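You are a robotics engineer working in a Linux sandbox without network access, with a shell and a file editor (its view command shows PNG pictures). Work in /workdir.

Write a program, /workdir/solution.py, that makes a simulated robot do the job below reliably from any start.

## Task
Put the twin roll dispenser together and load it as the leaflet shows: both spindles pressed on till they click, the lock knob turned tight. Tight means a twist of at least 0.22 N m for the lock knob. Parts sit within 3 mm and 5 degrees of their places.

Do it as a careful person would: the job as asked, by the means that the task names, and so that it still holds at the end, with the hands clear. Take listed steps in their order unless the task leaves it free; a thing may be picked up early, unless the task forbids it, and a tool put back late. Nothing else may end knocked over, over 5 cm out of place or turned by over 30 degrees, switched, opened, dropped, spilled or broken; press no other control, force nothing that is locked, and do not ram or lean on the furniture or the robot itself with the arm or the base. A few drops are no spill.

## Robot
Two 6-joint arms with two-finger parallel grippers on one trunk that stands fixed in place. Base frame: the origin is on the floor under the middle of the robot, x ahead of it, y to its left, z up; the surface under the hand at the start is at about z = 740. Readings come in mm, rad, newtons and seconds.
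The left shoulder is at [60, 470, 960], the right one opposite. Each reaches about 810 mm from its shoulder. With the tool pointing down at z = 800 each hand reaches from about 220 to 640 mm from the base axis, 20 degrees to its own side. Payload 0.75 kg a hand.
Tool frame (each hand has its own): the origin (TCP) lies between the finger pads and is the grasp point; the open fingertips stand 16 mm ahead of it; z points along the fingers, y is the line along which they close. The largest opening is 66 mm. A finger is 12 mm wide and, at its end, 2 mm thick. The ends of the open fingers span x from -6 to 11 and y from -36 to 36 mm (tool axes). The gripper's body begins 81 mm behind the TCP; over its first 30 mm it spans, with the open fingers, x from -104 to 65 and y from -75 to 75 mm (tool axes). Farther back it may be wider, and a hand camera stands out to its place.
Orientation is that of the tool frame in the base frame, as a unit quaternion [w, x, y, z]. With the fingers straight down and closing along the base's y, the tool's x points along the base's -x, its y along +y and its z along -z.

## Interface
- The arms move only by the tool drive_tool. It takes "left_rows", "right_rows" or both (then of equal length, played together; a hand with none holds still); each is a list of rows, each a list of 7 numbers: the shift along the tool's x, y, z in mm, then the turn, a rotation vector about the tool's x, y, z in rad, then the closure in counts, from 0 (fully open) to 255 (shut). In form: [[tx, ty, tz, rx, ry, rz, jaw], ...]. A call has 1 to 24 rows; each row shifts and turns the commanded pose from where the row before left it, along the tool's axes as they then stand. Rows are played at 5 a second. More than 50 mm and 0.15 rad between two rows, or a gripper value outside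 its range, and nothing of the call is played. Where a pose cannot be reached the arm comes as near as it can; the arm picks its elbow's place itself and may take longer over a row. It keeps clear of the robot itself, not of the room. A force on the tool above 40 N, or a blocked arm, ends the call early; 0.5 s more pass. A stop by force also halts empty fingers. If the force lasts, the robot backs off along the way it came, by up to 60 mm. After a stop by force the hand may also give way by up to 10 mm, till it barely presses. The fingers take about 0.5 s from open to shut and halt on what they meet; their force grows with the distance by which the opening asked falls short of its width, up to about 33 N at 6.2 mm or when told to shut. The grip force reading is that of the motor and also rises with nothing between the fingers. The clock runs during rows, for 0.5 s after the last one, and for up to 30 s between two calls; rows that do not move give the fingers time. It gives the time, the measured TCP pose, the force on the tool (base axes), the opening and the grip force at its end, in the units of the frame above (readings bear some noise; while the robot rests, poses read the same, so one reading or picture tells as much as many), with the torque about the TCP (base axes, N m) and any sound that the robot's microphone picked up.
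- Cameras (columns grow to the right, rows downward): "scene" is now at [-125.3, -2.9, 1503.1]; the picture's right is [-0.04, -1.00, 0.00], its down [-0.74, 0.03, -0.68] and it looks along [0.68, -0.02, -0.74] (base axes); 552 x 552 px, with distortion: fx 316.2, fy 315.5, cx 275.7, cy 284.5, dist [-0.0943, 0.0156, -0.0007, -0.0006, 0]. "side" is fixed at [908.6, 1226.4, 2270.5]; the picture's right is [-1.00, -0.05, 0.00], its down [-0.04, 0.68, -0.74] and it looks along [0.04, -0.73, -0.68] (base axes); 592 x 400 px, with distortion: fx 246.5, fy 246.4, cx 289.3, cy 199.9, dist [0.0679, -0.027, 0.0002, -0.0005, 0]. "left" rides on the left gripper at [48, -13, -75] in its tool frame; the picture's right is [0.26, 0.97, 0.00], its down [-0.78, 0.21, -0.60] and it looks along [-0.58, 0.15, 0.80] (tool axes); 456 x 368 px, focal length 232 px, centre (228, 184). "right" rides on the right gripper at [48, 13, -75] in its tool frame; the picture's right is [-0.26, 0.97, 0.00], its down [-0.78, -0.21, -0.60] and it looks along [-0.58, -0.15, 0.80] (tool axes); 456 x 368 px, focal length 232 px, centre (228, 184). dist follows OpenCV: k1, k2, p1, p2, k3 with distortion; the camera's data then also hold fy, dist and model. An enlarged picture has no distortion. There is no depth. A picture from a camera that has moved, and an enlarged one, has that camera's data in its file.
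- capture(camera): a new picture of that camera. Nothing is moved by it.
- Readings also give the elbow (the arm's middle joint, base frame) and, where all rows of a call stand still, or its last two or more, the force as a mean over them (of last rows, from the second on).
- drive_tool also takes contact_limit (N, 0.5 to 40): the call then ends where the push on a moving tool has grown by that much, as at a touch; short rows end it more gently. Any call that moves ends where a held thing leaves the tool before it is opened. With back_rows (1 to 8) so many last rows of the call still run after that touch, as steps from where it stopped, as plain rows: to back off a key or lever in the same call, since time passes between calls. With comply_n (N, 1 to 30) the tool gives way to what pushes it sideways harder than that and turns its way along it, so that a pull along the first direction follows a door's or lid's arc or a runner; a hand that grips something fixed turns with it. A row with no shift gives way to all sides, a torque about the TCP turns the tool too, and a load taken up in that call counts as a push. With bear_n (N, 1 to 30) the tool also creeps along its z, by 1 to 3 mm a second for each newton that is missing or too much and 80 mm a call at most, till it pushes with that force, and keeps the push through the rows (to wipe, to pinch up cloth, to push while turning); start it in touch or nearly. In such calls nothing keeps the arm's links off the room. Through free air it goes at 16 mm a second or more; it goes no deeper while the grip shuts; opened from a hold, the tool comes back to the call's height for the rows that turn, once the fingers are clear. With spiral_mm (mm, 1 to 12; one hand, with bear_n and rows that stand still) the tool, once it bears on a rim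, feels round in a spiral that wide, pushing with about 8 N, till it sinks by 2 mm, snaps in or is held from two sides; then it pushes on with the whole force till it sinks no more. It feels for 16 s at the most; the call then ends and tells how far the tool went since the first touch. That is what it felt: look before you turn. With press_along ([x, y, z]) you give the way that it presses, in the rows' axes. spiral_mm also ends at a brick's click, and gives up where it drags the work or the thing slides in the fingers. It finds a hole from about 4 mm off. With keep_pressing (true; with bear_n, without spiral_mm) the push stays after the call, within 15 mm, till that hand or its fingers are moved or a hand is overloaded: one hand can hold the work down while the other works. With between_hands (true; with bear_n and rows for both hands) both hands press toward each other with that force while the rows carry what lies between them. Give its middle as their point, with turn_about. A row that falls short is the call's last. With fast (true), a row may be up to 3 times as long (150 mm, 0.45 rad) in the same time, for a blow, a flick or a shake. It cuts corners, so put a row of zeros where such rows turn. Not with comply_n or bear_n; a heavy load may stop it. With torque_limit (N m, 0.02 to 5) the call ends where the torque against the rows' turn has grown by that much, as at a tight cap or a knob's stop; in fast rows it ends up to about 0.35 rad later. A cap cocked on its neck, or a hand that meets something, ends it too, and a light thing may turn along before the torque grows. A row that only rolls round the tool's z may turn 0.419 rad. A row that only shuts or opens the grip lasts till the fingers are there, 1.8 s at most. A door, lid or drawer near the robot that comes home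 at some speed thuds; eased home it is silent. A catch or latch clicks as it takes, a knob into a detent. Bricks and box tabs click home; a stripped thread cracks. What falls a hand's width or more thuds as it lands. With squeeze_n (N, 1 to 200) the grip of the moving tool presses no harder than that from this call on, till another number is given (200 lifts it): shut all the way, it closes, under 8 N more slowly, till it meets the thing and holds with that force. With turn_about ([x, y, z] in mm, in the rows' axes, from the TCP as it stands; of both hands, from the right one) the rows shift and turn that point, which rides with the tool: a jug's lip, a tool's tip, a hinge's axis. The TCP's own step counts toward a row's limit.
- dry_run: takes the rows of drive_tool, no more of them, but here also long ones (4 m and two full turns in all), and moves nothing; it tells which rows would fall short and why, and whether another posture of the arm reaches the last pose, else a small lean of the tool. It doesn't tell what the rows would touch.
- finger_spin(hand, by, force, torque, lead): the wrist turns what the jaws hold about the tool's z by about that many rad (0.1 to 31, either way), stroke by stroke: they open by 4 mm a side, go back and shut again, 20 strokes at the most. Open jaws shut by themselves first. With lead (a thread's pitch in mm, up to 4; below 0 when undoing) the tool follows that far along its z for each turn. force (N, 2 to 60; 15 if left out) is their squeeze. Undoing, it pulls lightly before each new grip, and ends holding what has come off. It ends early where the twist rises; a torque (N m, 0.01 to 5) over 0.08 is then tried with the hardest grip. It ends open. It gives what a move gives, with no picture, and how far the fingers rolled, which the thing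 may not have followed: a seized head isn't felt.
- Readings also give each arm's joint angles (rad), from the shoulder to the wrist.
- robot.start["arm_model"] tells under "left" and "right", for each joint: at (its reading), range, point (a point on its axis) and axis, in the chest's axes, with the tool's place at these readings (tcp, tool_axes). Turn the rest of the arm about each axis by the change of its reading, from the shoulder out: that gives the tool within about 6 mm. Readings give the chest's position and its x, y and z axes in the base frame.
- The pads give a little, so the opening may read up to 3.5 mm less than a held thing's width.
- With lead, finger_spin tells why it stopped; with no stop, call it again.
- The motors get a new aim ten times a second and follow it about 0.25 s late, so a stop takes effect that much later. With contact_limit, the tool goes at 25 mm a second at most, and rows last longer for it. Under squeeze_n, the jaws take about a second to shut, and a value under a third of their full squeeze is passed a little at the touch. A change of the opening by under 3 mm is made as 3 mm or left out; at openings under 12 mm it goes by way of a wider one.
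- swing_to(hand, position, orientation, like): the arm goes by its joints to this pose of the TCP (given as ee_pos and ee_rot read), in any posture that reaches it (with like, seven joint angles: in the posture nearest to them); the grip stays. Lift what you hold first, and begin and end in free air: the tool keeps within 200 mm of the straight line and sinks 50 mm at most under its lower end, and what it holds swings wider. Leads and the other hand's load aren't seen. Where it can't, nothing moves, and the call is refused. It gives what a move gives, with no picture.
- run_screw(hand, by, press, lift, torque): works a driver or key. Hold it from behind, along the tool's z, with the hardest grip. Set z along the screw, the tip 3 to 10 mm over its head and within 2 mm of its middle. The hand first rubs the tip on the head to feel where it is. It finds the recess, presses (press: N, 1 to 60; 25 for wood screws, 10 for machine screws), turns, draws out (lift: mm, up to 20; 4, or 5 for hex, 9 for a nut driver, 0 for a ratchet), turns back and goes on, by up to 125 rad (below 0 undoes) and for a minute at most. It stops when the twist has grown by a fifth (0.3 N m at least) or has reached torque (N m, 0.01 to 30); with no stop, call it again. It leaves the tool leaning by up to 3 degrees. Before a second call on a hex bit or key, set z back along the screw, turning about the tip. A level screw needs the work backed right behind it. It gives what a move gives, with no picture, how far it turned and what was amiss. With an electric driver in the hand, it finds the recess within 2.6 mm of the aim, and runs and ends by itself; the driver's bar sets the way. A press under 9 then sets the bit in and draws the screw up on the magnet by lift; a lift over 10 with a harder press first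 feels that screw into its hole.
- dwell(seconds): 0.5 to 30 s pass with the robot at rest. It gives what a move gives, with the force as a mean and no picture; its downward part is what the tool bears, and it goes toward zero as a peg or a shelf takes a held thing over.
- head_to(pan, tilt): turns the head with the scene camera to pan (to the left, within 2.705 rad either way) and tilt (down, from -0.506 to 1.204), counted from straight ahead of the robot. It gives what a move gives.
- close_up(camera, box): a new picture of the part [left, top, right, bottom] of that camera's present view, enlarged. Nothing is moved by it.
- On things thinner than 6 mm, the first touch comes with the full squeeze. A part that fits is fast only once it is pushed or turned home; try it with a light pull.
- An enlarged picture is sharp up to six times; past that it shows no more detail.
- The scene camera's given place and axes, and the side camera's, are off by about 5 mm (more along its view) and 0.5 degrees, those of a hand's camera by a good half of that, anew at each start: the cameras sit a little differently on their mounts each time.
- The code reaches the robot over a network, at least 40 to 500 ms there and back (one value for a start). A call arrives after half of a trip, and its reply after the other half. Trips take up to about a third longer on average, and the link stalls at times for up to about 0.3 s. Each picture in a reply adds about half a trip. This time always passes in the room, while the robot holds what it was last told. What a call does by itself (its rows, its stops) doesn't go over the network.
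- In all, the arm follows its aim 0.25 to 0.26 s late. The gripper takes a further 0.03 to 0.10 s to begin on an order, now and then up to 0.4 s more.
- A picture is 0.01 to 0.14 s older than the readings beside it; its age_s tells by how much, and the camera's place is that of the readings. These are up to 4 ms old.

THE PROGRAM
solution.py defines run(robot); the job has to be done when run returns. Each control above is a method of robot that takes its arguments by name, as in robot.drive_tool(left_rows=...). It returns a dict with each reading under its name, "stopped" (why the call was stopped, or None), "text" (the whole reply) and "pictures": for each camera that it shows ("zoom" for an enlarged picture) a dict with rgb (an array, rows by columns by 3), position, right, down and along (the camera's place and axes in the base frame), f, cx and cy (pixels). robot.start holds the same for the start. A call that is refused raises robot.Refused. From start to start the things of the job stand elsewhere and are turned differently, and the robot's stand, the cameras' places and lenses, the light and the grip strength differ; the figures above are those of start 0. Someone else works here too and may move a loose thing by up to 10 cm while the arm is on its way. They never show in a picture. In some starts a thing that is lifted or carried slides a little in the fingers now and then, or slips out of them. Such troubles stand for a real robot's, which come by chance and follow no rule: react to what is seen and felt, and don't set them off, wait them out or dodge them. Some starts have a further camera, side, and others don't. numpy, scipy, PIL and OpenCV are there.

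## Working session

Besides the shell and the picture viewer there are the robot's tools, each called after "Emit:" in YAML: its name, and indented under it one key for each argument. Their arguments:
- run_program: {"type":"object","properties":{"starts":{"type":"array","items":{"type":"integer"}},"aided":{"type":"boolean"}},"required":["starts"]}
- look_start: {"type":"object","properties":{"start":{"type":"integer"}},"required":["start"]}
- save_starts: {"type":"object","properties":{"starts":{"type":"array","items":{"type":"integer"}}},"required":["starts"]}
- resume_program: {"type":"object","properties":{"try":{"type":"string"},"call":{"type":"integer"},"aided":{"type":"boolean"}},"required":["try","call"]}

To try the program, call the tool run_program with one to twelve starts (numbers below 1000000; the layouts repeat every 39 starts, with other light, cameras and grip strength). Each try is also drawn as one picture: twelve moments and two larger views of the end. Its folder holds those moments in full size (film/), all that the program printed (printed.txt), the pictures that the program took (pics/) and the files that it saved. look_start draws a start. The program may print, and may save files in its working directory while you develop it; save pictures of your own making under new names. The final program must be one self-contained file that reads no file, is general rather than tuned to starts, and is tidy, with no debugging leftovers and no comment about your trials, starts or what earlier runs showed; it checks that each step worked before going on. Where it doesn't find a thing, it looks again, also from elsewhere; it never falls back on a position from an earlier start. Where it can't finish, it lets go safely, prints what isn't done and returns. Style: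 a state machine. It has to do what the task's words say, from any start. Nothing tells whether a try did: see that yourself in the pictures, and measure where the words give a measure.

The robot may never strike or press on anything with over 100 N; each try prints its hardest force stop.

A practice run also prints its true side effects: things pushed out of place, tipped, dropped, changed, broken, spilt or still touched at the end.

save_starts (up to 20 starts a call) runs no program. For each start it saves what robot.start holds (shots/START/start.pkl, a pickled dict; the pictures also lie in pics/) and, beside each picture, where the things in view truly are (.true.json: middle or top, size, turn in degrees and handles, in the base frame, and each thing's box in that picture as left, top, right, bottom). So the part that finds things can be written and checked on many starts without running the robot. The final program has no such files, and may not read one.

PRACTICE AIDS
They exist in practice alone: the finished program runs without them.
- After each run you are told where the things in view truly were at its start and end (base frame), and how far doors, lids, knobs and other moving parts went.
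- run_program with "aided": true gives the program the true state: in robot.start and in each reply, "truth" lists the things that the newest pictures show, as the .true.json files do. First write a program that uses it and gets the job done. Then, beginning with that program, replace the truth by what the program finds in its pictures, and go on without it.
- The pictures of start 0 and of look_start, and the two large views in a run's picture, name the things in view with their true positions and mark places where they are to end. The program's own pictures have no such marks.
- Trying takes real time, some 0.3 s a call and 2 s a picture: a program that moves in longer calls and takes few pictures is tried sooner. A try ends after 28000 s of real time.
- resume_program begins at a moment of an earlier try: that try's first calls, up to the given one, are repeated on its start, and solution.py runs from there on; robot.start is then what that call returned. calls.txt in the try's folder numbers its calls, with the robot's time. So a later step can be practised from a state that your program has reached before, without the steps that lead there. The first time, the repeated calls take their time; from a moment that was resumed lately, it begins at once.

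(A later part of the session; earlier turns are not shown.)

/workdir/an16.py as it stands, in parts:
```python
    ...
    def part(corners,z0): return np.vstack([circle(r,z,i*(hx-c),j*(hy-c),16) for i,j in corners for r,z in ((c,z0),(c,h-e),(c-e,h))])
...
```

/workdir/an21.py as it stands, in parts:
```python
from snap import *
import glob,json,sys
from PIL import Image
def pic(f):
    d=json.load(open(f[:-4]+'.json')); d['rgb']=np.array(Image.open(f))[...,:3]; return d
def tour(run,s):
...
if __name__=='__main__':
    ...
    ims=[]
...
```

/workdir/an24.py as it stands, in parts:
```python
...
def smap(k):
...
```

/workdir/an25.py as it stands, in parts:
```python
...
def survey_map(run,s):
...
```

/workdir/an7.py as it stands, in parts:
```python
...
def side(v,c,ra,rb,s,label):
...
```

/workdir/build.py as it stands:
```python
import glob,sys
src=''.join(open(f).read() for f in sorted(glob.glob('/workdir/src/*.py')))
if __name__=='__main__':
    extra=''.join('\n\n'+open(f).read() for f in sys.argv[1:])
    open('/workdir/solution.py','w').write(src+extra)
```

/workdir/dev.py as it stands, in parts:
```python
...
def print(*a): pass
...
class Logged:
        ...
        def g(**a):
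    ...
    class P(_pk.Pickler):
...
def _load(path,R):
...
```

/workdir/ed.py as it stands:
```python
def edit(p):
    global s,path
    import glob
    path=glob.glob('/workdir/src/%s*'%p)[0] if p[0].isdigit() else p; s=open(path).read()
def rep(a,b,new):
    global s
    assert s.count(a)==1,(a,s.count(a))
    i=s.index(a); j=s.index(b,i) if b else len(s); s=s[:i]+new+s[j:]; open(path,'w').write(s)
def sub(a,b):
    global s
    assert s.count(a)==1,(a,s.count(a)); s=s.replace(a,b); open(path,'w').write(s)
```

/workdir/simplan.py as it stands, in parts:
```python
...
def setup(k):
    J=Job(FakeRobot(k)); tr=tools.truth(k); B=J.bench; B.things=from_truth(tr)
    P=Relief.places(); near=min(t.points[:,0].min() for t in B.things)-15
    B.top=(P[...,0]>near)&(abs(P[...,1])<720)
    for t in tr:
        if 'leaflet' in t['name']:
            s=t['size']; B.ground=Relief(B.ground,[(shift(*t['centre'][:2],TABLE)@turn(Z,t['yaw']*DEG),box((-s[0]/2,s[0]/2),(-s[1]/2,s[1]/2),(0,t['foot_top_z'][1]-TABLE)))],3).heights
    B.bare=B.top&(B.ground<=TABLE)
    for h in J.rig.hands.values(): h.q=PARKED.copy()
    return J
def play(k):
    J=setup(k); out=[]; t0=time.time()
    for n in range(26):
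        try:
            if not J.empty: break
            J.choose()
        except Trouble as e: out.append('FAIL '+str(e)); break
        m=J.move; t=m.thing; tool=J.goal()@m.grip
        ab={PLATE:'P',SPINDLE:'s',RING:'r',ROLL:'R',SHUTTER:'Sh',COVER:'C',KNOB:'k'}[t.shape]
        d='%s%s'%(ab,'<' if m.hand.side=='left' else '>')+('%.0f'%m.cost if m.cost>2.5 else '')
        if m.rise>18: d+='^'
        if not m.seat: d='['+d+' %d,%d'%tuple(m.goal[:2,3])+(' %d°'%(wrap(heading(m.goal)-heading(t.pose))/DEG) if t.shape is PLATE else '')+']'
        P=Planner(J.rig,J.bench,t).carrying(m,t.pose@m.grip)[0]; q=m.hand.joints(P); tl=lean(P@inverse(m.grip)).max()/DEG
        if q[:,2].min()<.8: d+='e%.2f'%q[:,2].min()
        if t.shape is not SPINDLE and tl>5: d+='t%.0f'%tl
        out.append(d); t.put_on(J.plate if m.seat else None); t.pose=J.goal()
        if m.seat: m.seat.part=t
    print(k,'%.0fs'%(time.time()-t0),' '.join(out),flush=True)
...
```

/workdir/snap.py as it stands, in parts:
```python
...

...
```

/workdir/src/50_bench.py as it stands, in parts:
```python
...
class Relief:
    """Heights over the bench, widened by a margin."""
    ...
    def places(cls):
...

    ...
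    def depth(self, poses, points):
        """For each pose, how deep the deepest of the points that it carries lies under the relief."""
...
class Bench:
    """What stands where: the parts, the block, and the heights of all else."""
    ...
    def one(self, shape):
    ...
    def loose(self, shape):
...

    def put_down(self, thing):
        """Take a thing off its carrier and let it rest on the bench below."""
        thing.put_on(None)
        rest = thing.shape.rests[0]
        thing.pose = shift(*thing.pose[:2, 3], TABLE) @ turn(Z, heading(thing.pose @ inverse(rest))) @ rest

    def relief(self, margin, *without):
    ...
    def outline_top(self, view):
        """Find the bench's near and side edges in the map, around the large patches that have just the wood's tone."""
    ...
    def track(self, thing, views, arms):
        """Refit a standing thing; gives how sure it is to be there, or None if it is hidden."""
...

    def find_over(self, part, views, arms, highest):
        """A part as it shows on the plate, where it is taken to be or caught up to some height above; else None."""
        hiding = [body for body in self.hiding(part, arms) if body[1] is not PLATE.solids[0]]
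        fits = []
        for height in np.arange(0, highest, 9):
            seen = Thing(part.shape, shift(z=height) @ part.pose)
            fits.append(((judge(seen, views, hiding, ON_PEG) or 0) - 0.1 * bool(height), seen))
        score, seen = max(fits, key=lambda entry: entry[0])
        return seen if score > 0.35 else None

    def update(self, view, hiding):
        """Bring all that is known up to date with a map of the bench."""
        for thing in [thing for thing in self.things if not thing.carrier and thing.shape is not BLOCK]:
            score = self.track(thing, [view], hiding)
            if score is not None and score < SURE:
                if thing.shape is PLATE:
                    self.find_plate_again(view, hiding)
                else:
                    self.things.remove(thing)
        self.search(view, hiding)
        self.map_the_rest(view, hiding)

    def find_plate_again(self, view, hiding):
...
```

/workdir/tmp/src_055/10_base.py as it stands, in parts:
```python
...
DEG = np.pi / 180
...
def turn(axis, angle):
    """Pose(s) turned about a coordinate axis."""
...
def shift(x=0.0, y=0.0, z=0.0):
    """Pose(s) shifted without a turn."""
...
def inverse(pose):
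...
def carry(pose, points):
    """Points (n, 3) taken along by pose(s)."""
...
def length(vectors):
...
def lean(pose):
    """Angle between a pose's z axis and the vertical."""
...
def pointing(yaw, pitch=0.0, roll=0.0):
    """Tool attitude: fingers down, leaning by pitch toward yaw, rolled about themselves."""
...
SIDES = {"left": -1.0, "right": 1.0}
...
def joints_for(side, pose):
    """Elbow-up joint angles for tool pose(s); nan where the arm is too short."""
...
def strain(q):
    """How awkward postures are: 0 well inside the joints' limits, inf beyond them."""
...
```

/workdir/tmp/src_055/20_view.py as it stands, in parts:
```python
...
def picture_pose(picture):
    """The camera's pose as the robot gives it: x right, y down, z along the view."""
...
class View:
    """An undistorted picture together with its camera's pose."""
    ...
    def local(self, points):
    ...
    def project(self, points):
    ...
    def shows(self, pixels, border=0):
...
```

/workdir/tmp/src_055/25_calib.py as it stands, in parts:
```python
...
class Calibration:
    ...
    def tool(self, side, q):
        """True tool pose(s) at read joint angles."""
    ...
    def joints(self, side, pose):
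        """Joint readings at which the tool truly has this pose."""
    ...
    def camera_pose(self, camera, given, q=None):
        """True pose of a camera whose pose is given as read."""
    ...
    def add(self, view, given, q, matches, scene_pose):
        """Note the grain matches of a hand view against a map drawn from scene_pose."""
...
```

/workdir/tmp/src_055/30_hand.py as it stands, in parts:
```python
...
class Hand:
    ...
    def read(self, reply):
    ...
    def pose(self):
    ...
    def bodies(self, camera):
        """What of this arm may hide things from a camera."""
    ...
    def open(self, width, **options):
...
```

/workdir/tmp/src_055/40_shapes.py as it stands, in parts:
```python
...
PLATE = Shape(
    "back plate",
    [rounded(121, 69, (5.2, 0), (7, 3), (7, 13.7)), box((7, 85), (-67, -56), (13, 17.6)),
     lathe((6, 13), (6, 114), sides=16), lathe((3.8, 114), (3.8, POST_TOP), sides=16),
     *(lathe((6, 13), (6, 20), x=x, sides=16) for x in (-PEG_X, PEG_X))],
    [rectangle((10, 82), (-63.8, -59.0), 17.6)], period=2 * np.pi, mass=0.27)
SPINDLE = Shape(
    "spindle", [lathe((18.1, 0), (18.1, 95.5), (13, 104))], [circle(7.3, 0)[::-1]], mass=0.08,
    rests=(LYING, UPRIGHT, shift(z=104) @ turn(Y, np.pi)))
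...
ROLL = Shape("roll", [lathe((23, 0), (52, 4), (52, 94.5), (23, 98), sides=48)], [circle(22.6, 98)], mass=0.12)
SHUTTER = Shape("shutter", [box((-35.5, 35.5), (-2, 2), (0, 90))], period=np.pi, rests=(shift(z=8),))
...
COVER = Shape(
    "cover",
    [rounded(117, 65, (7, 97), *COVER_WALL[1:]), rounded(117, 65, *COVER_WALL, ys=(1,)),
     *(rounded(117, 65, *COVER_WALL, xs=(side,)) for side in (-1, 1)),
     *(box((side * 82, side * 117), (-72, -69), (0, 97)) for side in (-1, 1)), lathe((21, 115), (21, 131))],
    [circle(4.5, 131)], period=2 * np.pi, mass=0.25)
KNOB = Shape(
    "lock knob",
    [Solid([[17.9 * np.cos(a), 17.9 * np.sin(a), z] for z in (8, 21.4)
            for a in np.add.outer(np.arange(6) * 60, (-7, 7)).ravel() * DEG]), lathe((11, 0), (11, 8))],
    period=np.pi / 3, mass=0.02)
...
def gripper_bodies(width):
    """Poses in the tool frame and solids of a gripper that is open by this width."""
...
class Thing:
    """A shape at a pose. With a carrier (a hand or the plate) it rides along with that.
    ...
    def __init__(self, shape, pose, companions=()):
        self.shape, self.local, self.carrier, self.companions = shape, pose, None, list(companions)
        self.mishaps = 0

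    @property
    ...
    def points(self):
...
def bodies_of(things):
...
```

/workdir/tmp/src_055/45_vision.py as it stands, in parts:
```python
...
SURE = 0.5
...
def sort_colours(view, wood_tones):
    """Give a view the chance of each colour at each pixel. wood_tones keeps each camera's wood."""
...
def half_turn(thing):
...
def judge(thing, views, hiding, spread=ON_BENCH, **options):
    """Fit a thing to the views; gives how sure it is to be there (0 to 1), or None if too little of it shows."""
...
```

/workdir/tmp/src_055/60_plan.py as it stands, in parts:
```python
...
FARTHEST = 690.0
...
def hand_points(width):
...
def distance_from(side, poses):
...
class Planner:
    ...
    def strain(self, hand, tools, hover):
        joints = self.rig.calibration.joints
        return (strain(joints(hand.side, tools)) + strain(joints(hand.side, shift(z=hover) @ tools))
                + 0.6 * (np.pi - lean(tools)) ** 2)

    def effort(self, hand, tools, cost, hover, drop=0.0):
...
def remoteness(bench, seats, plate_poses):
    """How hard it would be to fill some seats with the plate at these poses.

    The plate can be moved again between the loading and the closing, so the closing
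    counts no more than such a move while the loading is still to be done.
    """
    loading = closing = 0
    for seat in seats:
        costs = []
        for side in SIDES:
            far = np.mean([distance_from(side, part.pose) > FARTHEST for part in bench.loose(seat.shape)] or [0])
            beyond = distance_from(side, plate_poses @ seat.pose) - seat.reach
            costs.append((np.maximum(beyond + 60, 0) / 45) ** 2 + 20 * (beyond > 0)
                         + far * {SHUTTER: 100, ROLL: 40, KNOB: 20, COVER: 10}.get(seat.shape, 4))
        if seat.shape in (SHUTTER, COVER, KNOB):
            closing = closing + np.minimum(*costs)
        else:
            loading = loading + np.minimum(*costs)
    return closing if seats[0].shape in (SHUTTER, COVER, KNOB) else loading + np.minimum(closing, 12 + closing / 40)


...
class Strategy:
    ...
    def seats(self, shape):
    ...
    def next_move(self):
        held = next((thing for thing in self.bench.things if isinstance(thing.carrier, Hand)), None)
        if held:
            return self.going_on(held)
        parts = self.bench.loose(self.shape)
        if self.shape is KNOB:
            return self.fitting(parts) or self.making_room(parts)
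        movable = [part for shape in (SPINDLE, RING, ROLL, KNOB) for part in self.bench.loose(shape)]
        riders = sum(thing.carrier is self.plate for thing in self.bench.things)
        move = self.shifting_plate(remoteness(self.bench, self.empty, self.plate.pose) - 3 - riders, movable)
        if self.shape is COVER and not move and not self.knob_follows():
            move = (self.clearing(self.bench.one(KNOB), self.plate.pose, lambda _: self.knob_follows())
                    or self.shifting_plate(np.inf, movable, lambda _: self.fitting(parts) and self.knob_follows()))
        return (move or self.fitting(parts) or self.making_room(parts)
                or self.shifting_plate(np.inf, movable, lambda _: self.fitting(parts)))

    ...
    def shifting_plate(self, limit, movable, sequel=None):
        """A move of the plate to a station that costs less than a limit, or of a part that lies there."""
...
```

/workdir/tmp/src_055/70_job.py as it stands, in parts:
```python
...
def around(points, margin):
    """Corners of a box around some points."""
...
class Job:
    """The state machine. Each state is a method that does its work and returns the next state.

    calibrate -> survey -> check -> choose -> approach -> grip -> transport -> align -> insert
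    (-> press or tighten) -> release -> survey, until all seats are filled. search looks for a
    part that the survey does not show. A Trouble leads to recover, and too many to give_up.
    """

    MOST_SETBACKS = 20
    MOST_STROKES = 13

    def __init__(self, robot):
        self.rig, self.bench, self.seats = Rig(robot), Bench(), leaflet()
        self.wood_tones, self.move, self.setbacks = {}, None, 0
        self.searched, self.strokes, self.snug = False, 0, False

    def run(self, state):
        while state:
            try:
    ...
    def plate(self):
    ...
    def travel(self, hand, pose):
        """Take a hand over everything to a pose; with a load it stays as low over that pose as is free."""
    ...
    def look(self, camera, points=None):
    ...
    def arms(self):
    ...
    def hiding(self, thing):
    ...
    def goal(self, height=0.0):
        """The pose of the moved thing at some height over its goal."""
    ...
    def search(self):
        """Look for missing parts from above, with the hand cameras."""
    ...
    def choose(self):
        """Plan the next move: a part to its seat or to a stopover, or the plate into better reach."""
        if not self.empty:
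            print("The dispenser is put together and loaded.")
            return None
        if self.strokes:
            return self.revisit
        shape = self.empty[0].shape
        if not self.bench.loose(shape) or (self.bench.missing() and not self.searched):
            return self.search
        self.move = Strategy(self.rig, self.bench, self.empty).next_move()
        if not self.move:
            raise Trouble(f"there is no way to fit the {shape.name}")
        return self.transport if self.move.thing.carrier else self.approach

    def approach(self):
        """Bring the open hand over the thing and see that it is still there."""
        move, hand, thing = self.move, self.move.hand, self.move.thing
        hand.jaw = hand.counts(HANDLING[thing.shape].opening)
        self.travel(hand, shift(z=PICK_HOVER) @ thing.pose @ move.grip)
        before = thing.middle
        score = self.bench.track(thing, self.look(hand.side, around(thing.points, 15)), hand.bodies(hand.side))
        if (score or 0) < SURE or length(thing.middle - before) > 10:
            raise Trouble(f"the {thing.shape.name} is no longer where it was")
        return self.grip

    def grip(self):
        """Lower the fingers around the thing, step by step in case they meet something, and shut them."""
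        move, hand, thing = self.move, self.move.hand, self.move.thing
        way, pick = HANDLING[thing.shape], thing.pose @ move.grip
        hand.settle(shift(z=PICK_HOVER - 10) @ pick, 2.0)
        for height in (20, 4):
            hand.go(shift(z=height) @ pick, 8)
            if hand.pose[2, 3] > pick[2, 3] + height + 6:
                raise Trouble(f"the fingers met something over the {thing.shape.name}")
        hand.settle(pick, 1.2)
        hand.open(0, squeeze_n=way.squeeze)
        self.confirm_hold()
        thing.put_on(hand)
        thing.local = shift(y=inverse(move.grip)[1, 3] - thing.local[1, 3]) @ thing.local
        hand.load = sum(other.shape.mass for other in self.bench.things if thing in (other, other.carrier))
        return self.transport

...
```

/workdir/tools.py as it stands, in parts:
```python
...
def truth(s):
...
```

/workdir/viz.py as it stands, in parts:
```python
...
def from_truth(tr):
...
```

```bash
cd /workdir; python3 brief.py 55 11 | cut -c1-330 | sed 's/<<TROUBLE the back plate is no longer where it was>>/<moved>/' | head -40; cat sp.sh; ls tmp/*.txt
```

```text
== 055_start11

58  roll L [600. 525.] 3.0 0->0:
80  plate L [525. 330.] 18.8 54->54: <moved>
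94  plate L [525. 330.] 19.3 54->54: <moved>
108  plate L [525. 330.] 19.2 54->54: <moved>
122  plate L [525. 330.] 19.4 54->54: <moved>
136  plate L [525. 330.] 20.5 54->54: <moved>
150  plate L [525. 330.] 22.2 54->54: <moved>
164  plate L [525. 330.] 21.5 54->54: <moved>
178  plate L [525. 315.] 20.8 54->54: <moved>
192  plate L [525. 315.] 19.6 54->54:
219  spindle L 2.0 21->74: (0.72 1mm 0°) (0.74 0mm 0°)..
257  spindle L [375. 533.] 4.4 5->5:
282  roll L [480. 600.] 3.0 0->0:
308  plate L [405. 60.] 9.9 5->5:
334  spindle L 1.7 56->35: (0.76 1mm 1°) (0.76 0mm 0°)..
370  ring L 0.4 0->0 rise 9: (0.73 1mm 1°) (0.82 0mm 0°).. chk 0.94 z-0.3 t0.1 chk 0.94 z-9.1 t0.1 chk 0.93 z-17.9 t0.2 chk 0.30 z-15.5 t0.1 chk 0.04 z-6.3 t0.0 chk 0.05 z-5.0 t0.0 chk 0.02 z-3.6 t0.0 chk 0.04 z2.3 t0.0 chk 0.03 z-1.2 t0.0 chk 0.04 z-2.7 t0.0 chk 0.06 z-4.1 t0.0 chk 0.10 z3.5 t0.0 chk 0.09 z0.8 t0.0
416  ring L 1.1 9->9 rise 25: (0.75 0mm 1°) (0.85 0mm 1°).. chk 0.94 z0.5 t0.1 chk 0.93 z-8.3 t0.1 chk 0.93 z-17.0 t0.2 chk 0.39 z-16.8 t0.1 chk 0.05 z-5.9 t0.0 chk 0.05 z-3.5 t0.0 chk 0.03 z-2.5 t0.0 chk 0.01 z1.2 t0.0 chk 0.04 z-0.4 t0.0 chk 0.05 z-1.2 t0.0 chk 0.13 z0.9 t0.0 chk 0.11 z-3.4 t0.0 chk 0.06 z0.2 t0.0
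464  roll L 1.0 0->0 rise 26: (0.50 11mm 1°) (0.34 9mm 7°) (0.38 12mm 9°) (0.31 11mm 13°) (0.23 7mm 8°) (0.51 3mm 1°) (0.38 4mm 9°) (0.51 10mm 12°) (0.27 6mm 12°) (0.19 5mm 5°) (0.50 0mm 1°) (0.32 7mm 3°) (0.38 8mm 8°) (0.27 10mm 12°) (0.17 6mm 7°) (0.50 8mm 1°) (0.33 5mm 3°) (0.27 5mm 3°) (0.25 11mm 12°) (0.24 7mm 6°).. chk 0.7
503  roll L 1.1 0->0 rise 26: (0.50 7mm 2°) (0.50 5mm 10°) (0.45 10mm 10°) (0.38 9mm 18°) (0.24 8mm 3°) (0.50 8mm 1°) (0.50 6mm 10°) (0.29 9mm 4°) (0.24 2mm 6°) (0.20 7mm 8°) (0.49 1mm 0°) (0.50 9mm 12°) (0.51 7mm 10°) (0.50 16mm 24°) (0.31 11mm 9°) (0.50 11mm 0°) (0.49 13mm 12°) (0.33 2mm 3°) (0.29 8mm 10°) (0.32 8mm 11°).. chk
541  shutter R 2.0 10->10: (0.89 1mm 0°) (0.83 0mm 0°).......... chk 0.67 z-7.6 t0.6 chk 0.61 z-0.9 t0.5 chk 0.60 z-5.3 t0.4
580  plate R [ 615. -375.] 6.0 25->25: ! 589 stopped in row 16 (right hand): the force on the to <<TROUBLE the right hand was stopped: stopped in row 16 (right hand): th>> ! 590  stops so far: 1, the hardest at 40 N ! 591 stopped in row 9 (right hand): the force on the too <<TROUBLE the right hand was stopped: stopped in row 9 (
export OMP_NUM_THREADS=1 OPENBLAS_NUM_THREADS=1; cd /workdir
(python3 simplan.py $(seq 0 19) > tmp/p1.txt 2>&1 &  python3 simplan.py $(seq 20 38) > tmp/p2.txt 2>&1; wait); cut -c1-230 tmp/p1.txt tmp/p2.txt
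tmp/p1.txt
tmp/p2.txt
tmp/sp.txt
```

```bash
cd /workdir; python3 - <<'E'
from snap import *
from snap import _load
for run in (54,55):
  for d in sorted(glob.glob('/workdir/runs/%03d_start*'%run)):
    L=open(d+'/trace.txt').read().split('\n')
    for f in sorted(glob.glob(d+'/snap_*_transport.pkl'),key=lambda f:int(f.split('_')[-2])):
        n=int(f.split('_')[-2])
        i=[k for k,l in enumerate(L) if l.startswith('%d '%n) and l.endswith('transport')][0]
        prev=[l for l in L[:i] if ' approach ' in l][-1]
        if 'back plate' not in prev: continue
        J=_load(f,type('R',(),{})())[0]; m=J.move; h=m.hand
        if h.load<.4: continue
        q1=h.joints(m.goal@m.grip)
        nxt=[l for l in L[i+1:i+4] if l.startswith(('TROUBLE','   !')) or l.endswith('lower')][0]
        print(d[-11:],n,'load %.2f'%h.load,h.side[0],m.thing.pose[:2,3].round(),'->',m.goal[:2,3].round(),'pitch %d'%(180-lean(h.pose)/DEG),'q2 %.2f %.2f'%(h.q[2],q1[2]),nxt[:60])
E
grep -n -A3 "^58[0-9] \|^59[0-9] " runs/055_start11/calls.log | cut -c1-200 | head -24
```

```text
412:581 1287.3 drive_tool right {} p[519.9, -438.4, 1055.0] F[-5.4, 0.1, -2.1] w35.8 g0.0  
413:582 1292.8 drive_tool right {} p[479.6, -16.6, 962.6] F[-6.8, -7.0, -1.1] w35.8 g0.1  
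414:583 1297.3 drive_tool right {} p[412.6, 66.4, 931.3] F[-1.6, -2.3, 0.5] w35.8 g0.0  
415:585 1299.4 drive_tool right {} p[413.1, 73.4, 925.0] F[-6.2, -8.3, -0.6] w35.8 g0.0  
416:586 1301.5 drive_tool right {} p[414.6, 73.9, 903.8] F[0.4, 0.3, 2.3] w35.8 g0.2  
417:587 1303.5 drive_tool right {} p[412.5, 73.4, 885.4] F[-2.3, -2.4, 1.4] w35.8 g0.1  
418:588 1304.8 drive_tool right {'squeeze_n': 200.0} p[412.8, 73.8, 885.3] F[3.4, 1.8, 6.7] w6.4 g32.9  
419:589 1308.9 drive_tool right {} p[427.4, 49.9, 884.9] F[4.3, 3.9, 2.9] w6.4 g33.0 stopped in row 16 (right hand): the force on the tool passed its limit at 40 N (the readings are from after the sto
420:590 1315.2 drive_tool right {} p[426.4, 49.4, 982.2] F[14.4, 18.0, -4.3] w4.2 g33.2  ['stops so far: 1, the hardest at 40 N']
421:591 1317.6 drive_tool right {} p[420.5, 42.8, 980.2] F[3.6, 4.9, -3.4] w4.2 g33.0 stopped in row 9 (right hand): the force on the tool passed its limit at 40 N (the readings are from after the sto
422:592 1321.1 drive_tool right {} p[419.4, 39.6, 973.3] F[1.2, 0.6, -4.1] w4.2 g33.1 stopped in row 11 (right hand): the force on the tool passed its limit at 40 N (the readings are from after the st
423:593 1323.3 drive_tool right {} p[416.7, 37.2, 932.2] F[-0.1, -0.7, -5.0] w4.2 g33.1 stopped in row 5 (right hand): the force on the tool passed its limit at 40 N (the readings are from after the s
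424:594 1328.8 drive_tool right {} p[408.1, 25.1, 974.6] F[-0.6, -2.4, -3.8] w4.2 g32.5 stopped in row 20 (right hand): the force on the tool passed its limit at 40 N (the readings are from after the 
425:595 1330.8 drive_tool right {} p[406.7, 23.2, 931.6] F[3.4, 4.0, -3.5] w4.2 g33.0 stopped in row 5 (right hand): the force on the tool passed its limit at 40 N (the readings are from after the sto
426:596 1335.8 drive_tool right {} p[398.3, 11.5, 963.5] F[-5.2, -6.3, -4.8] w4.2 g33.2 stopped in row 19 (right hand): the force on the tool passed its limit at 40 N (the readings are from after the 
427:597 1338.9 drive_tool right {} p[395.3, 8.8, 936.4] F[1.2, 0.9, -3.2] w3.4 g32.9 stopped in row 9 (right hand): the force on the tool passed its limit at 40 N (the readings are from after the stop
428:598 1341.0 drive_tool right {} p[391.9, 4.2, 898.9] F[-3.5, -3.7, -1.9] w0.0 g26.1 stopped in row 5 (right hand): the force on the tool passed its limit at 40 N (the readings are from after the st
429:599 1342.6 drive_tool right {} p[394.4, 7.7, 915.9] F[-5.8, -7.0, -1.8] w0.0 g25.6  ['stops so far: 9, the hardest at 40 N']
430-600 1343.9 drive_tool right {} p[394.3, 7.5, 915.7] F[4.1, 5.0, 1.3] w36.1 g0.1  ['stops so far: 9, the hardest at 40 N']
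431-601 1349.6 drive_tool right {} p[444.8, -52.2, 961.0] F[5.0, 3.7, -1.6] w36.1 g0.0  ['stops so far: 9, the hardest at 40 N']
432-602 1355.1 drive_tool right {} p[526.5, -256.1, 1027.9] F[11.2, 4.6, 3.6] w36.1 g0.2  ['stops so far: 9, the hardest at 40 N']Traceback (most recent call last):
  File "<stdin>", line 14, in <module>
IndexError: list index out of range
```

```bash
cd /workdir; cat > an29.py <<'E'
from snap import *
from snap import _load
for run in map(int,sys.argv[1:]):
  for d in sorted(glob.glob('/workdir/runs/%03d_start*'%run)):
    L=open(d+'/trace.txt').read().split('\n')
    for f in sorted(glob.glob(d+'/snap_*_transport.pkl'),key=lambda f:int(f.split('_')[-2])):
        n=int(f.split('_')[-2])
        i=[k for k,l in enumerate(L) if l.startswith('%d '%n) and l.endswith('transport')][0]
        prev=[l for l in L[:i] if ' approach ' in l][-1]
        if 'back plate' not in prev or not L[i-1].startswith('    w'): continue
        J=_load(f,type('R',(),{})())[0]; m=J.move; h=m.hand
        if h.load<.4: continue
        q1=h.joints(m.goal@m.grip)
        nxt=([l for l in L[i+1:i+4] if l.startswith(('TROUBLE','   !')) or l.endswith(('lower','align'))]+[''])[0]
        print(d[-11:],n,'load %.2f'%h.load,h.side[0],m.thing.pose[:2,3].round(),'->',m.goal[:2,3].round(),'pitch %d'%(180-lean(h.pose)/DEG),'q2 %.2f %.2f'%(h.q[2],q1[2]),nxt[:60])
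E
python3 an29.py 54 55
```

```text
/054_start1 276 load 0.45 l [522.  21.] -> [345.  60.] pitch 30 q2 0.84 0.90 278 628s align
/054_start2 349 load 0.59 l [418. 131.] -> [390. -15.] pitch 14 q2 1.59 1.06 350 627s align
/054_start6 395 load 0.59 l [467. 118.] -> [405. -45.] pitch 14 q2 1.39 0.79 396 695s align
/054_start7 326 load 0.47 r [347.  10.] -> [345.  15.] pitch 0 q2 0.92 0.89 327 642s align
/055_start1 270 load 0.45 l [523.  19.] -> [345.  60.] pitch 39 q2 0.81 0.99 274 699s lower
055_start10 341 load 0.59 l [467.  89.] -> [390. -45.] pitch 20 q2 1.12 0.99 343 627s lower
055_start11 588 load 0.74 r [415.  68.] -> [ 615. -375.] pitch 24 q2 0.80 0.90    ! 589 stopped in row 16 (right hand): the force on the to
055_start13 375 load 0.59 l [511. 521.] -> [390. -30.] pitch 24 q2 1.98 1.21 377 739s lower
055_start14 389 load 0.59 l [394. 151.] -> [390. -45.] pitch 25 q2 1.72 0.93 391 779s lower
055_start15 391 load 0.59 l [391.  42.] -> [390. -30.] pitch 20 q2 1.32 1.08 396 838s lower
055_start19 391 load 0.59 l [433. 119.] -> [420. -30.] pitch 25 q2 1.35 1.02 392 774s lower
/055_start4 386 load 0.59 l [405.  92.] -> [390. -30.] pitch 19 q2 1.22 1.10 388 744s lower
```

```bash
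cd /workdir; cat > an28.py <<'E'
from an27 import *
from an21 import tour
R=[]
for s in (1,4,10,11,13,14,15,16,18,19):
    J,v=survey_map(55,s); t=J.bench.one(COVER); u=[x for x in from_truth(tools.truth(s)) if x.shape is COVER][0]
    if t.pose[:3,0]@u.pose[:3,0]<0: t.pose=half_turn(t).pose
    fs=[f for f in sorted(glob.glob('/workdir/runs/055_start%d/pics/*_right.png'%s)) if '/000_' not in f][:10]
    for f in fs:
        p=pic(f); g=picture_pose(p); q=joints_for('right',g@inverse(J.rig.mounts['right']))
        w=sort_colours(View('right',p,J.rig.calibration.camera_pose('right',g,q)),{})
        side=np.sign((inverse(t.pose)@np.r_[w.eye,1])[1]); face=carry(t.pose,np.array([[x,72*side,z] for x in(-82,82) for z in (0,97)]))
        if (w.shows(w.project(face))&(w.local(face)[:,2]>20)).sum()<3: continue
        hid=[(J.rig.calibration.tool('right',q)@a,b) for a,b in gripper_bodies(66)][:2]+bodies_of(o for o in J.bench.things if o is not t)
        a=Thing(COVER,t.pose); b=half_turn(t)
        A,B=judge(a,[w],hid),judge(b,[w],hid)
        l=(inverse(t.pose)@np.r_[w.eye,1])[:3]
        R.append((abs(l[1]),'%d eye %s  %.2f %.2f d %.2f'%(s,l.round(),A or 0,B or 0,(A or 0)-(B or 0))))
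for r in sorted(R): print(r[1])
E
python3 an28.py
```

```text
10 eye [-216.   -0.  288.]  0.95 0.95 d -0.00
15 eye [265.  -5. 298.]  0.98 0.98 d -0.00
18 eye [202.  29. 294.]  0.76 0.76 d 0.00
4 eye [-126.   34.  299.]  0.84 0.78 d 0.06
1 eye [177.  35. 296.]  0.70 0.65 d 0.06
1 eye [-28.  37. 292.]  0.79 0.75 d 0.04
15 eye [ 99.  37. 338.]  0.80 0.83 d -0.03
4 eye [139.  42. 296.]  0.77 0.73 d 0.04
15 eye [380. -45. 350.]  0.97 0.96 d 0.01
13 eye [-104.  -46.  288.]  0.96 0.96 d -0.00
10 eye [-270.  -48.  348.]  0.91 0.90 d 0.01
19 eye [163.  51. 293.]  0.75 0.73 d 0.02
4 eye [-38.  58. 334.]  0.85 0.81 d 0.04
4 eye [ 74. -62. 289.]  0.98 0.98 d -0.00
11 eye [-78. -74. 295.]  0.83 0.79 d 0.04
18 eye [244. -80. 348.]  0.68 0.58 d 0.10
18 eye [170. -89. 287.]  0.78 0.62 d 0.16
11 eye [-158.  104.  296.]  0.57 0.53 d 0.04
15 eye [ 340. -105.  286.]  0.88 0.44 d 0.43
10 eye [-263.  109.  287.]  0.71 0.66 d 0.04
11 eye [ 47. 112. 299.]  0.44 0.36 d 0.08
14 eye [-294.  112.  295.]  0.63 0.61 d 0.03
18 eye [293. 112. 297.]  0.56 0.61 d -0.05
15 eye [268. 117. 299.]  0.75 0.74 d 0.01
1 eye [-204. -118.  283.]  0.75 0.69 d 0.06
10 eye [-174. -121.  293.]  0.74 0.64 d 0.09
16 eye [-41. 122. 336.]  0.66 0.53 d 0.13
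11 eye [-183. -126.  351.]  0.49 0.32 d 0.18
1 eye [  43. -142.  286.]  0.78 0.67 d 0.11
11 eye [  14. -155.  300.]  0.77 0.66 d 0.11
4 eye [ 140. -162.  346.]  0.75 0.43 d 0.32
10 eye [  41. -163.  298.]  0.72 0.54 d 0.18
4 eye [ -90. -168.  296.]  0.83 0.76 d 0.08
16 eye [-212.  174.  296.]  0.59 0.46 d 0.13
19 eye [ 15. 175. 287.]  0.89 0.78 d 0.11
15 eye [ 176. -175.  301.]  0.69 0.65 d 0.04
13 eye [  43. -178.  287.]  0.87 0.71 d 0.15
18 eye [ 34. 184. 295.]  0.62 0.35 d 0.27
1 eye [ -64. -194.  341.]  0.78 0.70 d 0.07
19 eye [-107.  199.  292.]  0.89 0.77 d 0.12
15 eye [ 414. -200.  295.]  0.65 0.44 d 0.21
14 eye [-223.  211.  290.]  0.92 0.47 d 0.44
13 eye [ 160. -212.  297.]  0.75 0.66 d 0.09
18 eye [ 153. -213.  290.]  0.79 0.70 d 0.09
10 eye [-207. -239.  298.]  0.67 0.65 d 0.02
13 eye [-192. -256.  280.]  0.62 0.63 d -0.01
13 eye [ -36. -262.  345.]  0.88 0.80 d 0.08
16 eye [-127.  263.  292.]  0.91 0.00 d 0.91
19 eye [ 80. 278. 340.]  0.89 0.57 d 0.32
19 eye [242. 278. 286.]  0.75 0.74 d 0.01
14 eye [-53. 293. 293.]  0.79 0.64 d 0.15
14 eye [-291.  313.  344.]  0.84 0.46 d 0.38
16 eye [ 53. 333. 297.]  0.77 0.57 d 0.20
14 eye [-225.  456.  286.]  0.76 0.47 d 0.29
```

```bash
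cd /workdir; cat > e.py <<'E'
from ed import *
edit('40')
sub('''        self.mishaps = 0
''','''        self.mishaps, self.oriented = 0, shape is not COVER
''')
edit('50')
sub('''    def put_down(self, thing):''','''    def mass(self, thing):
        return sum(other.shape.mass for other in self.things if thing in (other, other.carrier))

    def put_down(self, thing):''')
sub('''    def find_over(self, part,''','''    def reorient(self, thing, views, arms):
        """Turn a thing by half if the views suit that better; gives by how much they favour the way it then has."""
        ways = [Thing(thing.shape, thing.pose), half_turn(thing)]
        scores = [judge(way, views, self.hiding(thing, arms)) or 0 for way in ways]
        if scores[1] > max(scores[0], SURE) + 0.01:
            thing.pose = half_turn(thing).pose
        return abs(scores[0] - scores[1]) * (max(scores) > SURE)

    def find_over(self, part,''')
sub('''                    self.things.remove(thing)
        self.search(view, hiding)''','''                    self.things.remove(thing)
            elif thing.shape is SPINDLE and thing.mishaps:
                self.reorient(thing, [view], hiding)
        self.search(view, hiding)''')
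edit('60')
sub('''        joints = self.rig.calibration.joints
        return (strain(joints(hand.side, tools)) + strain(joints(hand.side, shift(z=hover) @ tools))
                + 0.6 * (np.pi - lean(tools)) ** 2)
''','''        """How awkward tool poses are; the heavier the thing, the more bent the elbow has to be."""
        q, above = (self.rig.calibration.joints(hand.side, shift(z=height) @ tools) for height in (0, hover))
        cost = strain(q) + strain(above) + 0.6 * (np.pi - lean(tools)) ** 2
        return np.where(q[..., 2] > 0.2 + 1.15 * self.bench.mass(self.thing), cost, np.inf)
''')
sub('''    The plate can be moved again between the loading and the closing, so the closing
    counts no more than such a move while the loading is still to be done.
''','''    The plate can be moved again before the closing, so until then the closing counts no more
    than such a move; with both rolls on, that move is about as much as an arm can lift.
''')
sub('''    return closing if seats[0].shape in (SHUTTER, COVER, KNOB) else loading + np.minimum(closing, 12 + closing / 40)
''','''    rolls = sum(seat.shape is ROLL for seat in seats)
    return loading + np.minimum(closing, (np.inf, 25, 12)[rolls] + closing / 40)
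''')
sub('''        riders = sum(thing.carrier is self.plate for thing in self.bench.things)
        move = self.shifting_plate(remoteness(self.bench, self.empty, self.plate.pose) - 3 - riders, movable)
''','''        hurdle = np.interp(self.bench.mass(self.plate), (0.27, 0.6, 0.7), (3, 8, 18))
        move = self.shifting_plate(remoteness(self.bench, self.empty, self.plate.pose) - hurdle, movable)
''')
edit('70')
sub('''        return self.transport if self.move.thing.carrier else self.approach
''','''        if self.move.thing.carrier:
            return self.transport
        return self.approach if self.move.thing.oriented else self.orient

    def orient(self):
        """Look at the cover's long sides from close by, until it is clear which of them has the window."""
        hand, cover = self.move.hand, self.move.thing
        bearings = np.add.outer((90, 270), (-25, 0, 25)).reshape(-1, 1) * DEG
        tools = (cover.pose @ turn(Z, bearings) @ shift((-170, -230), 0, 240) @ pointing(0)).reshape(-1, 4, 4)
        costs = strain(self.rig.calibration.joints(hand.side, tools)) + 3 * (tools[:, :3, 0] @ cover.pose[:3, 0]) ** 2
        costs[self.bench.relief(21).depth(tools, hand_points(hand.OPENING)) > -30] = np.inf
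        for i in np.argsort(costs)[:min(np.isfinite(costs).sum(), 4)]:
            self.travel(hand, tools[i])
            if self.bench.reorient(cover, self.look(hand.side), hand.bodies(hand.side)) > 0.05:
                break
        cover.oriented = True
        return self.choose
''')
sub('''        before = thing.middle
        score = self.bench.track(thing, self.look(hand.side, around(thing.points, 15)), hand.bodies(hand.side))
        if (score or 0) < SURE or length(thing.middle - before) > 10:
''','''        before, points = thing.middle, around(thing.points, 15)
        score = self.bench.track(thing, self.look(hand.side, points) + self.look("scene", points), self.arms())
        if score is not None and score < SURE or length(thing.middle - before) > 10:
''')
sub('''        hand.load = sum(other.shape.mass for other in self.bench.things if thing in (other, other.carrier))
''','''        hand.load = self.bench.mass(thing)
''')
sub('''        if self.strokes:
            return self.revisit
''','''        if self.strokes:
            return self.revisit
        self.plans += 1
        if self.plans > self.MOST_PLANS:
            return self.give_up
''')
sub('''    MOST_STROKES = 13
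''','''    MOST_PLANS = 60
    MOST_STROKES = 13
''')
sub('''        self.wood_tones, self.move, self.setbacks = {}, None, 0
''','''        self.wood_tones, self.move, self.plans, self.setbacks = {}, None, 0, 0
''')
edit('/workdir/simplan.py')
sub('''    P=Relief.places(); near=min(t.points[:,0].min() for t in B.things)-15
    B.top=(P[...,0]>near)&(abs(P[...,1])<720)
''','''    import an24; b=an24.Bench(); b.outline_top(an24.smap(k)); B.top=b.top
    for t in B.things: t.oriented=True
''')
sub("if q[:,2].min()<.8: d+=","if t.shape is PLATE and J.bench.mass(t)>.5: d+='M%.2f'%J.bench.mass(t)\n        if q[:,2].min()<.8: d+=")
E
python3 e.py; grep -n "def arms" -A3 src/70_job.py; timeout 570 bash sp.sh
```

```text
102:    def arms(self):
103-        return [body for hand in self.rig.hands.values() for body in hand.bodies("scene")]
104-
105-    def hiding(self, thing):
0 23s [R<3 360,600] [k<5 480,585] [P>5 330,60 0°] s< s<4e0.78 r< r< R<^ R<^ Sh>e0.67 C> k<
1 22s [R<3 360,510] [s<4 409,675] [s<4 299,416] [k<4 510,660] [P<5 345,60 -170°] s< [s<5 278,645] s< r< r< R<^ R<^e0.76 Sh>e0.62 C> k<
2 17s [r<3 405,570] [s<4 480,518] [P>15 405,120 0°] s< s< r< r< R<^ R<3^e0.72 [P< 390,-45 9°]M0.71 Sh> C> k>
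3 13s [r<3 375,225] [P<19 420,465 0°]e0.69 s< s< r< r< R<^ R<^ [P<9 480,-105 -170°]M0.71 Sh>e0.69 C> k>e0.78
4 13s [P<19 495,405 -20°] s< [s>4 405,-112] s< r< r< R<^ [P<5 360,-75 0°]M0.59 R<^e0.72 Sh> C> k>3e0.67
5 9s [P<17 345,450 0°] s< s< r< r< R<^ [P<6 345,-75 -180°]M0.59 R<^ Sh> C> k>
6 18s [r<3 540,540] [P>16 390,60 0°] [s>5 450,-578] s> [s>8 345,-518] s> r< r< R<^ [R<5 555,390] R<^e0.73 [P< 390,-60 0°]M0.71 Sh> C> k>
7 27s [r<3 570,450] [s<4 424,600] [P>53 345,90 0°] s< [s<4 465,472] s< r< r< R<^ [P<40 345,-30 0°]M0.59 FAIL there is no way to fit the roll
8 32s [R<3 480,435] [r>3 390,-660] [P>24 405,45 -40°] s< [C> 585,-600] [s>5 300,-578] s>e0.77 r< r> R<^ [P<3 345,-75 49°]M0.59 R<^ Sh> C> k>
9 13s [P<19 435,510 0°] s< [s>4 345,-142] s< r< r< R<^ [R<5 375,180] R<^ [P<7 450,-60 -110°]M0.71 Sh> C> k>e0.67
10 12s [P<16 465,90 -30°] s< [s<4 379,690] s< r< r< R<^ [k>3 480,-480] [P<5 390,-45 -49°]M0.59 R<^e0.70 Sh>e0.72 C> k>
11 13s [R<3 615,600] [P<19 525,345 0°]e0.79 s< s< r< r< R<^ R<^ [k<7 450,630] [P<5 420,30 90°]M0.71 Sh> C> k<e0.63
12 9s [P<22 570,510 0°] s< s< r< r< R<^ [P<8 360,-90 -180°]M0.59 R<^e0.73 Sh> C> k>
13 14s [P<16 465,510 0°] s< s< r< r< [R<5 420,300] R<^ [P<6 405,-30 130°]M0.59 [R<5 525,360] R<^ [P> 420,-615 29°]M0.71 Sh> C> k>
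14 17s [R<3 390,465] [r<3 570,480] [P>17 390,150 90°]e0.76 s> s< r< r< R<^ [R<6 405,450] R<^ [P< 390,-60 0°]M0.71 Sh> C> k>
15 20s [s<4 465,427] [s<4 308,480] [P>15 390,45 40°] s< s< r< r< [R<6 345,345] R<^ [k>3 435,-600] [P<3 345,-75 40°]M0.59 [R<6 390,240] R<^e0.77 Sh> C> k>
16 18s [r<3 570,390] [s<4 480,487] [P>18 450,75 -49°] s< [s<4 439,359] s< r< r<4e0.75 R<^ [R<5 420,330] R<^ [P> 450,-165 0°]M0.71 Sh> C> k>
17 10s [r<3 480,525] [k<6 465,435] [P>3 360,45 79°] s< [s<5 379,435] s< r< r< R<^ R<^ Sh>e0.53 C> k<
18 12s [k<3 390,615] [s<4 274,614] [P<4 345,45 -100°] s< [s<5 269,356] s< r< r<e0.79 R<^ R<^ Sh>e0.45 C> k<
19 10s [P<18 600,465 9°] s< [s>5 360,-142] s< r< r< R<^ R<3^e0.73 [P<5 405,-30 -9°]M0.71 Sh>e0.50 C> k>e0.75
20 15s [s<4 439,344] [P>16 420,120 -40°] s< [s<7 510,428] s< r< r< R<^ [P<5 390,-45 -59°]M0.59 R<^e0.69 Sh>e0.45 C> k>
21 14s [r<3 465,570] [P>19 375,30 -19°] s<4 [s>8 439,-615] s>4 r< r< R<^e0.72 [P<5 390,-45 -60°]M0.59 R<^e0.66 Sh>e0.77 C> k>
22 16s [r<3 480,495] [r<3 555,390] [P>17 390,120 0°] s> [P<16 435,120 150°] s> r< r< R<^e0.78 [R<5 525,420] R<^e0.75 [P< 390,-60 29°]M0.71 Sh> C> k>
23 12s [P<17 405,480 0°] s< s< r< r< R<^ R<^ [P<26 390,75 89°]M0.71 [P> 360,-585 0°]M0.71 Sh> C> k>
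24 25s [r<3 525,600] [r<3 525,345] [s<4 435,518] [P>14 360,90 0°] s< s< r< r< R<^ R<^ [P< 360,-15 0°]M0.71 Sh>e0.77 C> k>
25 19s [R<3 555,450] [r<3 405,345] [s<4 450,473] [P>5 330,15 -100°] s< [s<5 334,495] s< r< r> R<^ R<^e0.68 Sh> C> k>e0.80
26 15s [R<3 420,600] [P<16 495,150 59°] s< [s<5 285,487] s< r< r< R<^ R<^ [P< 390,-15 0°]M0.71 Sh> C> k>e0.72
27 13s [R<3 390,540] [P<15 450,150 0°] s< s>3 r< r< R<^ [P<8 360,-75 -170°]M0.59 R<^e0.75 Sh> C>e0.80 k>
28 15s [R<3 525,525] [P>15 405,60 59°] s< s<4e0.77 r< r< R<^e0.78 [R<5 375,360] R<^ [P< 405,-45 0°]M0.71 Sh> C> [k>4 510,-390] k>
29 12s [r<3 570,495] [P>15 375,60 -30°] [s<4 274,570] [P<5 330,30 -150°] s< s< r< r< R<^ R<^ Sh> C> k>e0.63
30 16s [R<3 480,510] [s<4 364,480] [P>16 435,90 -40°] s< s>3 r< r< R<^ R<^ [P< 420,-90 9°]M0.71 Sh> C> k>
31 20s [r<3 450,480] [s<4 439,314] [s>4 435,-412] [P>10 330,30 149°] s< s> r< r< R<^e0.75 [R<5 540,390] R<^ Sh> C> k>e0.63
32 19s [r>3 555,-615] [k<3 555,465] [s<4 439,555] [P>10 345,60 0°] s< [s<12 315,472]e0.70 s< r< r> R<^ R<^ Sh>e0.64 C>e0.76 k<
33 9s [P<16 465,105 40°] s< s<4 r< r< R<^ R<^ [P>6 435,-510 69°]M0.71 Sh> C> k>
34 14s [s<4 424,705] [P<15 360,75 90°] s< [s<5 450,533] s< r< r< R<^ [P<5 390,-45 -80°]M0.59 R<^e0.71 Sh>e0.70 C> k>
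35 23s [r<3 570,525] [s<4 439,404] [s<4 334,494] [P>14 390,75 0°] s< s< r< r< R<^ [R<5 495,465] R<^ [P< 390,-45 0°]M0.71 Sh> C>e0.80 k>
36 21s [r<3 480,465] [r<3 570,480] [R<4 375,360] [P>21 450,135 -20°] s< [s<11 581,420]e0.79 s<4 r< r< R<^ R<^ [P<3 390,-120 40°]M0.71 Sh> C> k>
37 13s [s<4 454,525] [P>15 375,90 0°] s> [s<4 439,555] s< r< r< R<^e0.72 [k>3 390,-660] [P<5 360,-75 -9°]M0.59 R<^e0.76 Sh> C> k>
38 10s [R<3 405,615] [P<14 525,405 0°] s< s<3 r< r< R<^ R<^ [P<6 465,-75 -80°]M0.71 Sh> C> k>e0.67
```

```bash
cd /workdir; python3 - <<'E'
import tools
for k in (7,23,13):
    print(k,[(t['name'][:5],t['centre'][:2]) for t in tools.truth(k)])
E
```

```text
7 [('back ', [467.0, -77.0]), ('dispe', [564.0, -379.0]), ('shutt', [299.0, -291.0]), ('brake', [302.0, 58.0]), ('pink ', [536.0, 151.0]), ('brake', [328.0, 311.0]), ('pink ', [739.0, 298.0]), ('lock ', [387.0, -410.0]), ('roll ', [365.0, 176.0]), ('roll ', [495.0, 320.0]), ('slott', [299.0, -291.0])]
23 [('back ', [527.0, -20.0]), ('dispe', [525.0, -262.0]), ('shutt', [331.0, -174.0]), ('brake', [466.0, 116.0]), ('pink ', [505.0, 226.0]), ('brake', [389.0, 271.0]), ('pink ', [577.0, 373.0]), ('lock ', [330.0, -361.0]), ('roll ', [364.0, 164.0]), ('roll ', [311.0, 7.0]), ('slott', [331.0, -174.0])]
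13 [('back ', [506.0, -104.0]), ('dispe', [546.0, -376.0]), ('shutt', [302.0, -147.0]), ('brake', [299.0, 256.0]), ('pink ', [565.0, 99.0]), ('brake', [403.0, 142.0]), ('pink ', [664.0, 280.0]), ('lock ', [297.0, -305.0]), ('roll ', [493.0, 358.0]), ('roll ', [297.0, 101.0]), ('slott', [302.0, -147.0])]
```

```bash
cd /workdir; cat > e.py <<'E'
from ed import *
edit('60')
sub('''        costs = []
        for side in SIDES:
            far = np.mean([distance_from(side, part.pose) > FARTHEST for part in bench.loose(seat.shape)] or [0])
            beyond''','''        costs = []
        distances = np.array([[distance_from(side, part.pose) for part in bench.loose(seat.shape)] or [0] for side in SIDES])
        for side, far in zip(SIDES, (distances > np.maximum(FARTHEST, distances.min(0))).mean(1)):
            beyond''')
E
python3 e.py; python3 simplan.py 7 16; python3 build.py dev.py; cat hook.py
```

```text
7 18s [r<3 570,450] [s<4 424,600] [P>13 345,90 0°] s< [s<4 465,472] s< r< r< R<^ [P<6 390,-45 -99°]M0.59 [R<11 345,360]e0.63 R<^e0.76 Sh>e0.62 C> k>
16 17s [r<3 570,390] [s<4 480,487] [P>18 450,75 -49°] s< [s<4 439,359] s< r< r<4e0.75 R<^ [R<5 420,330] R<^ [P> 450,-165 0°]M0.71 Sh> C> k>
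```

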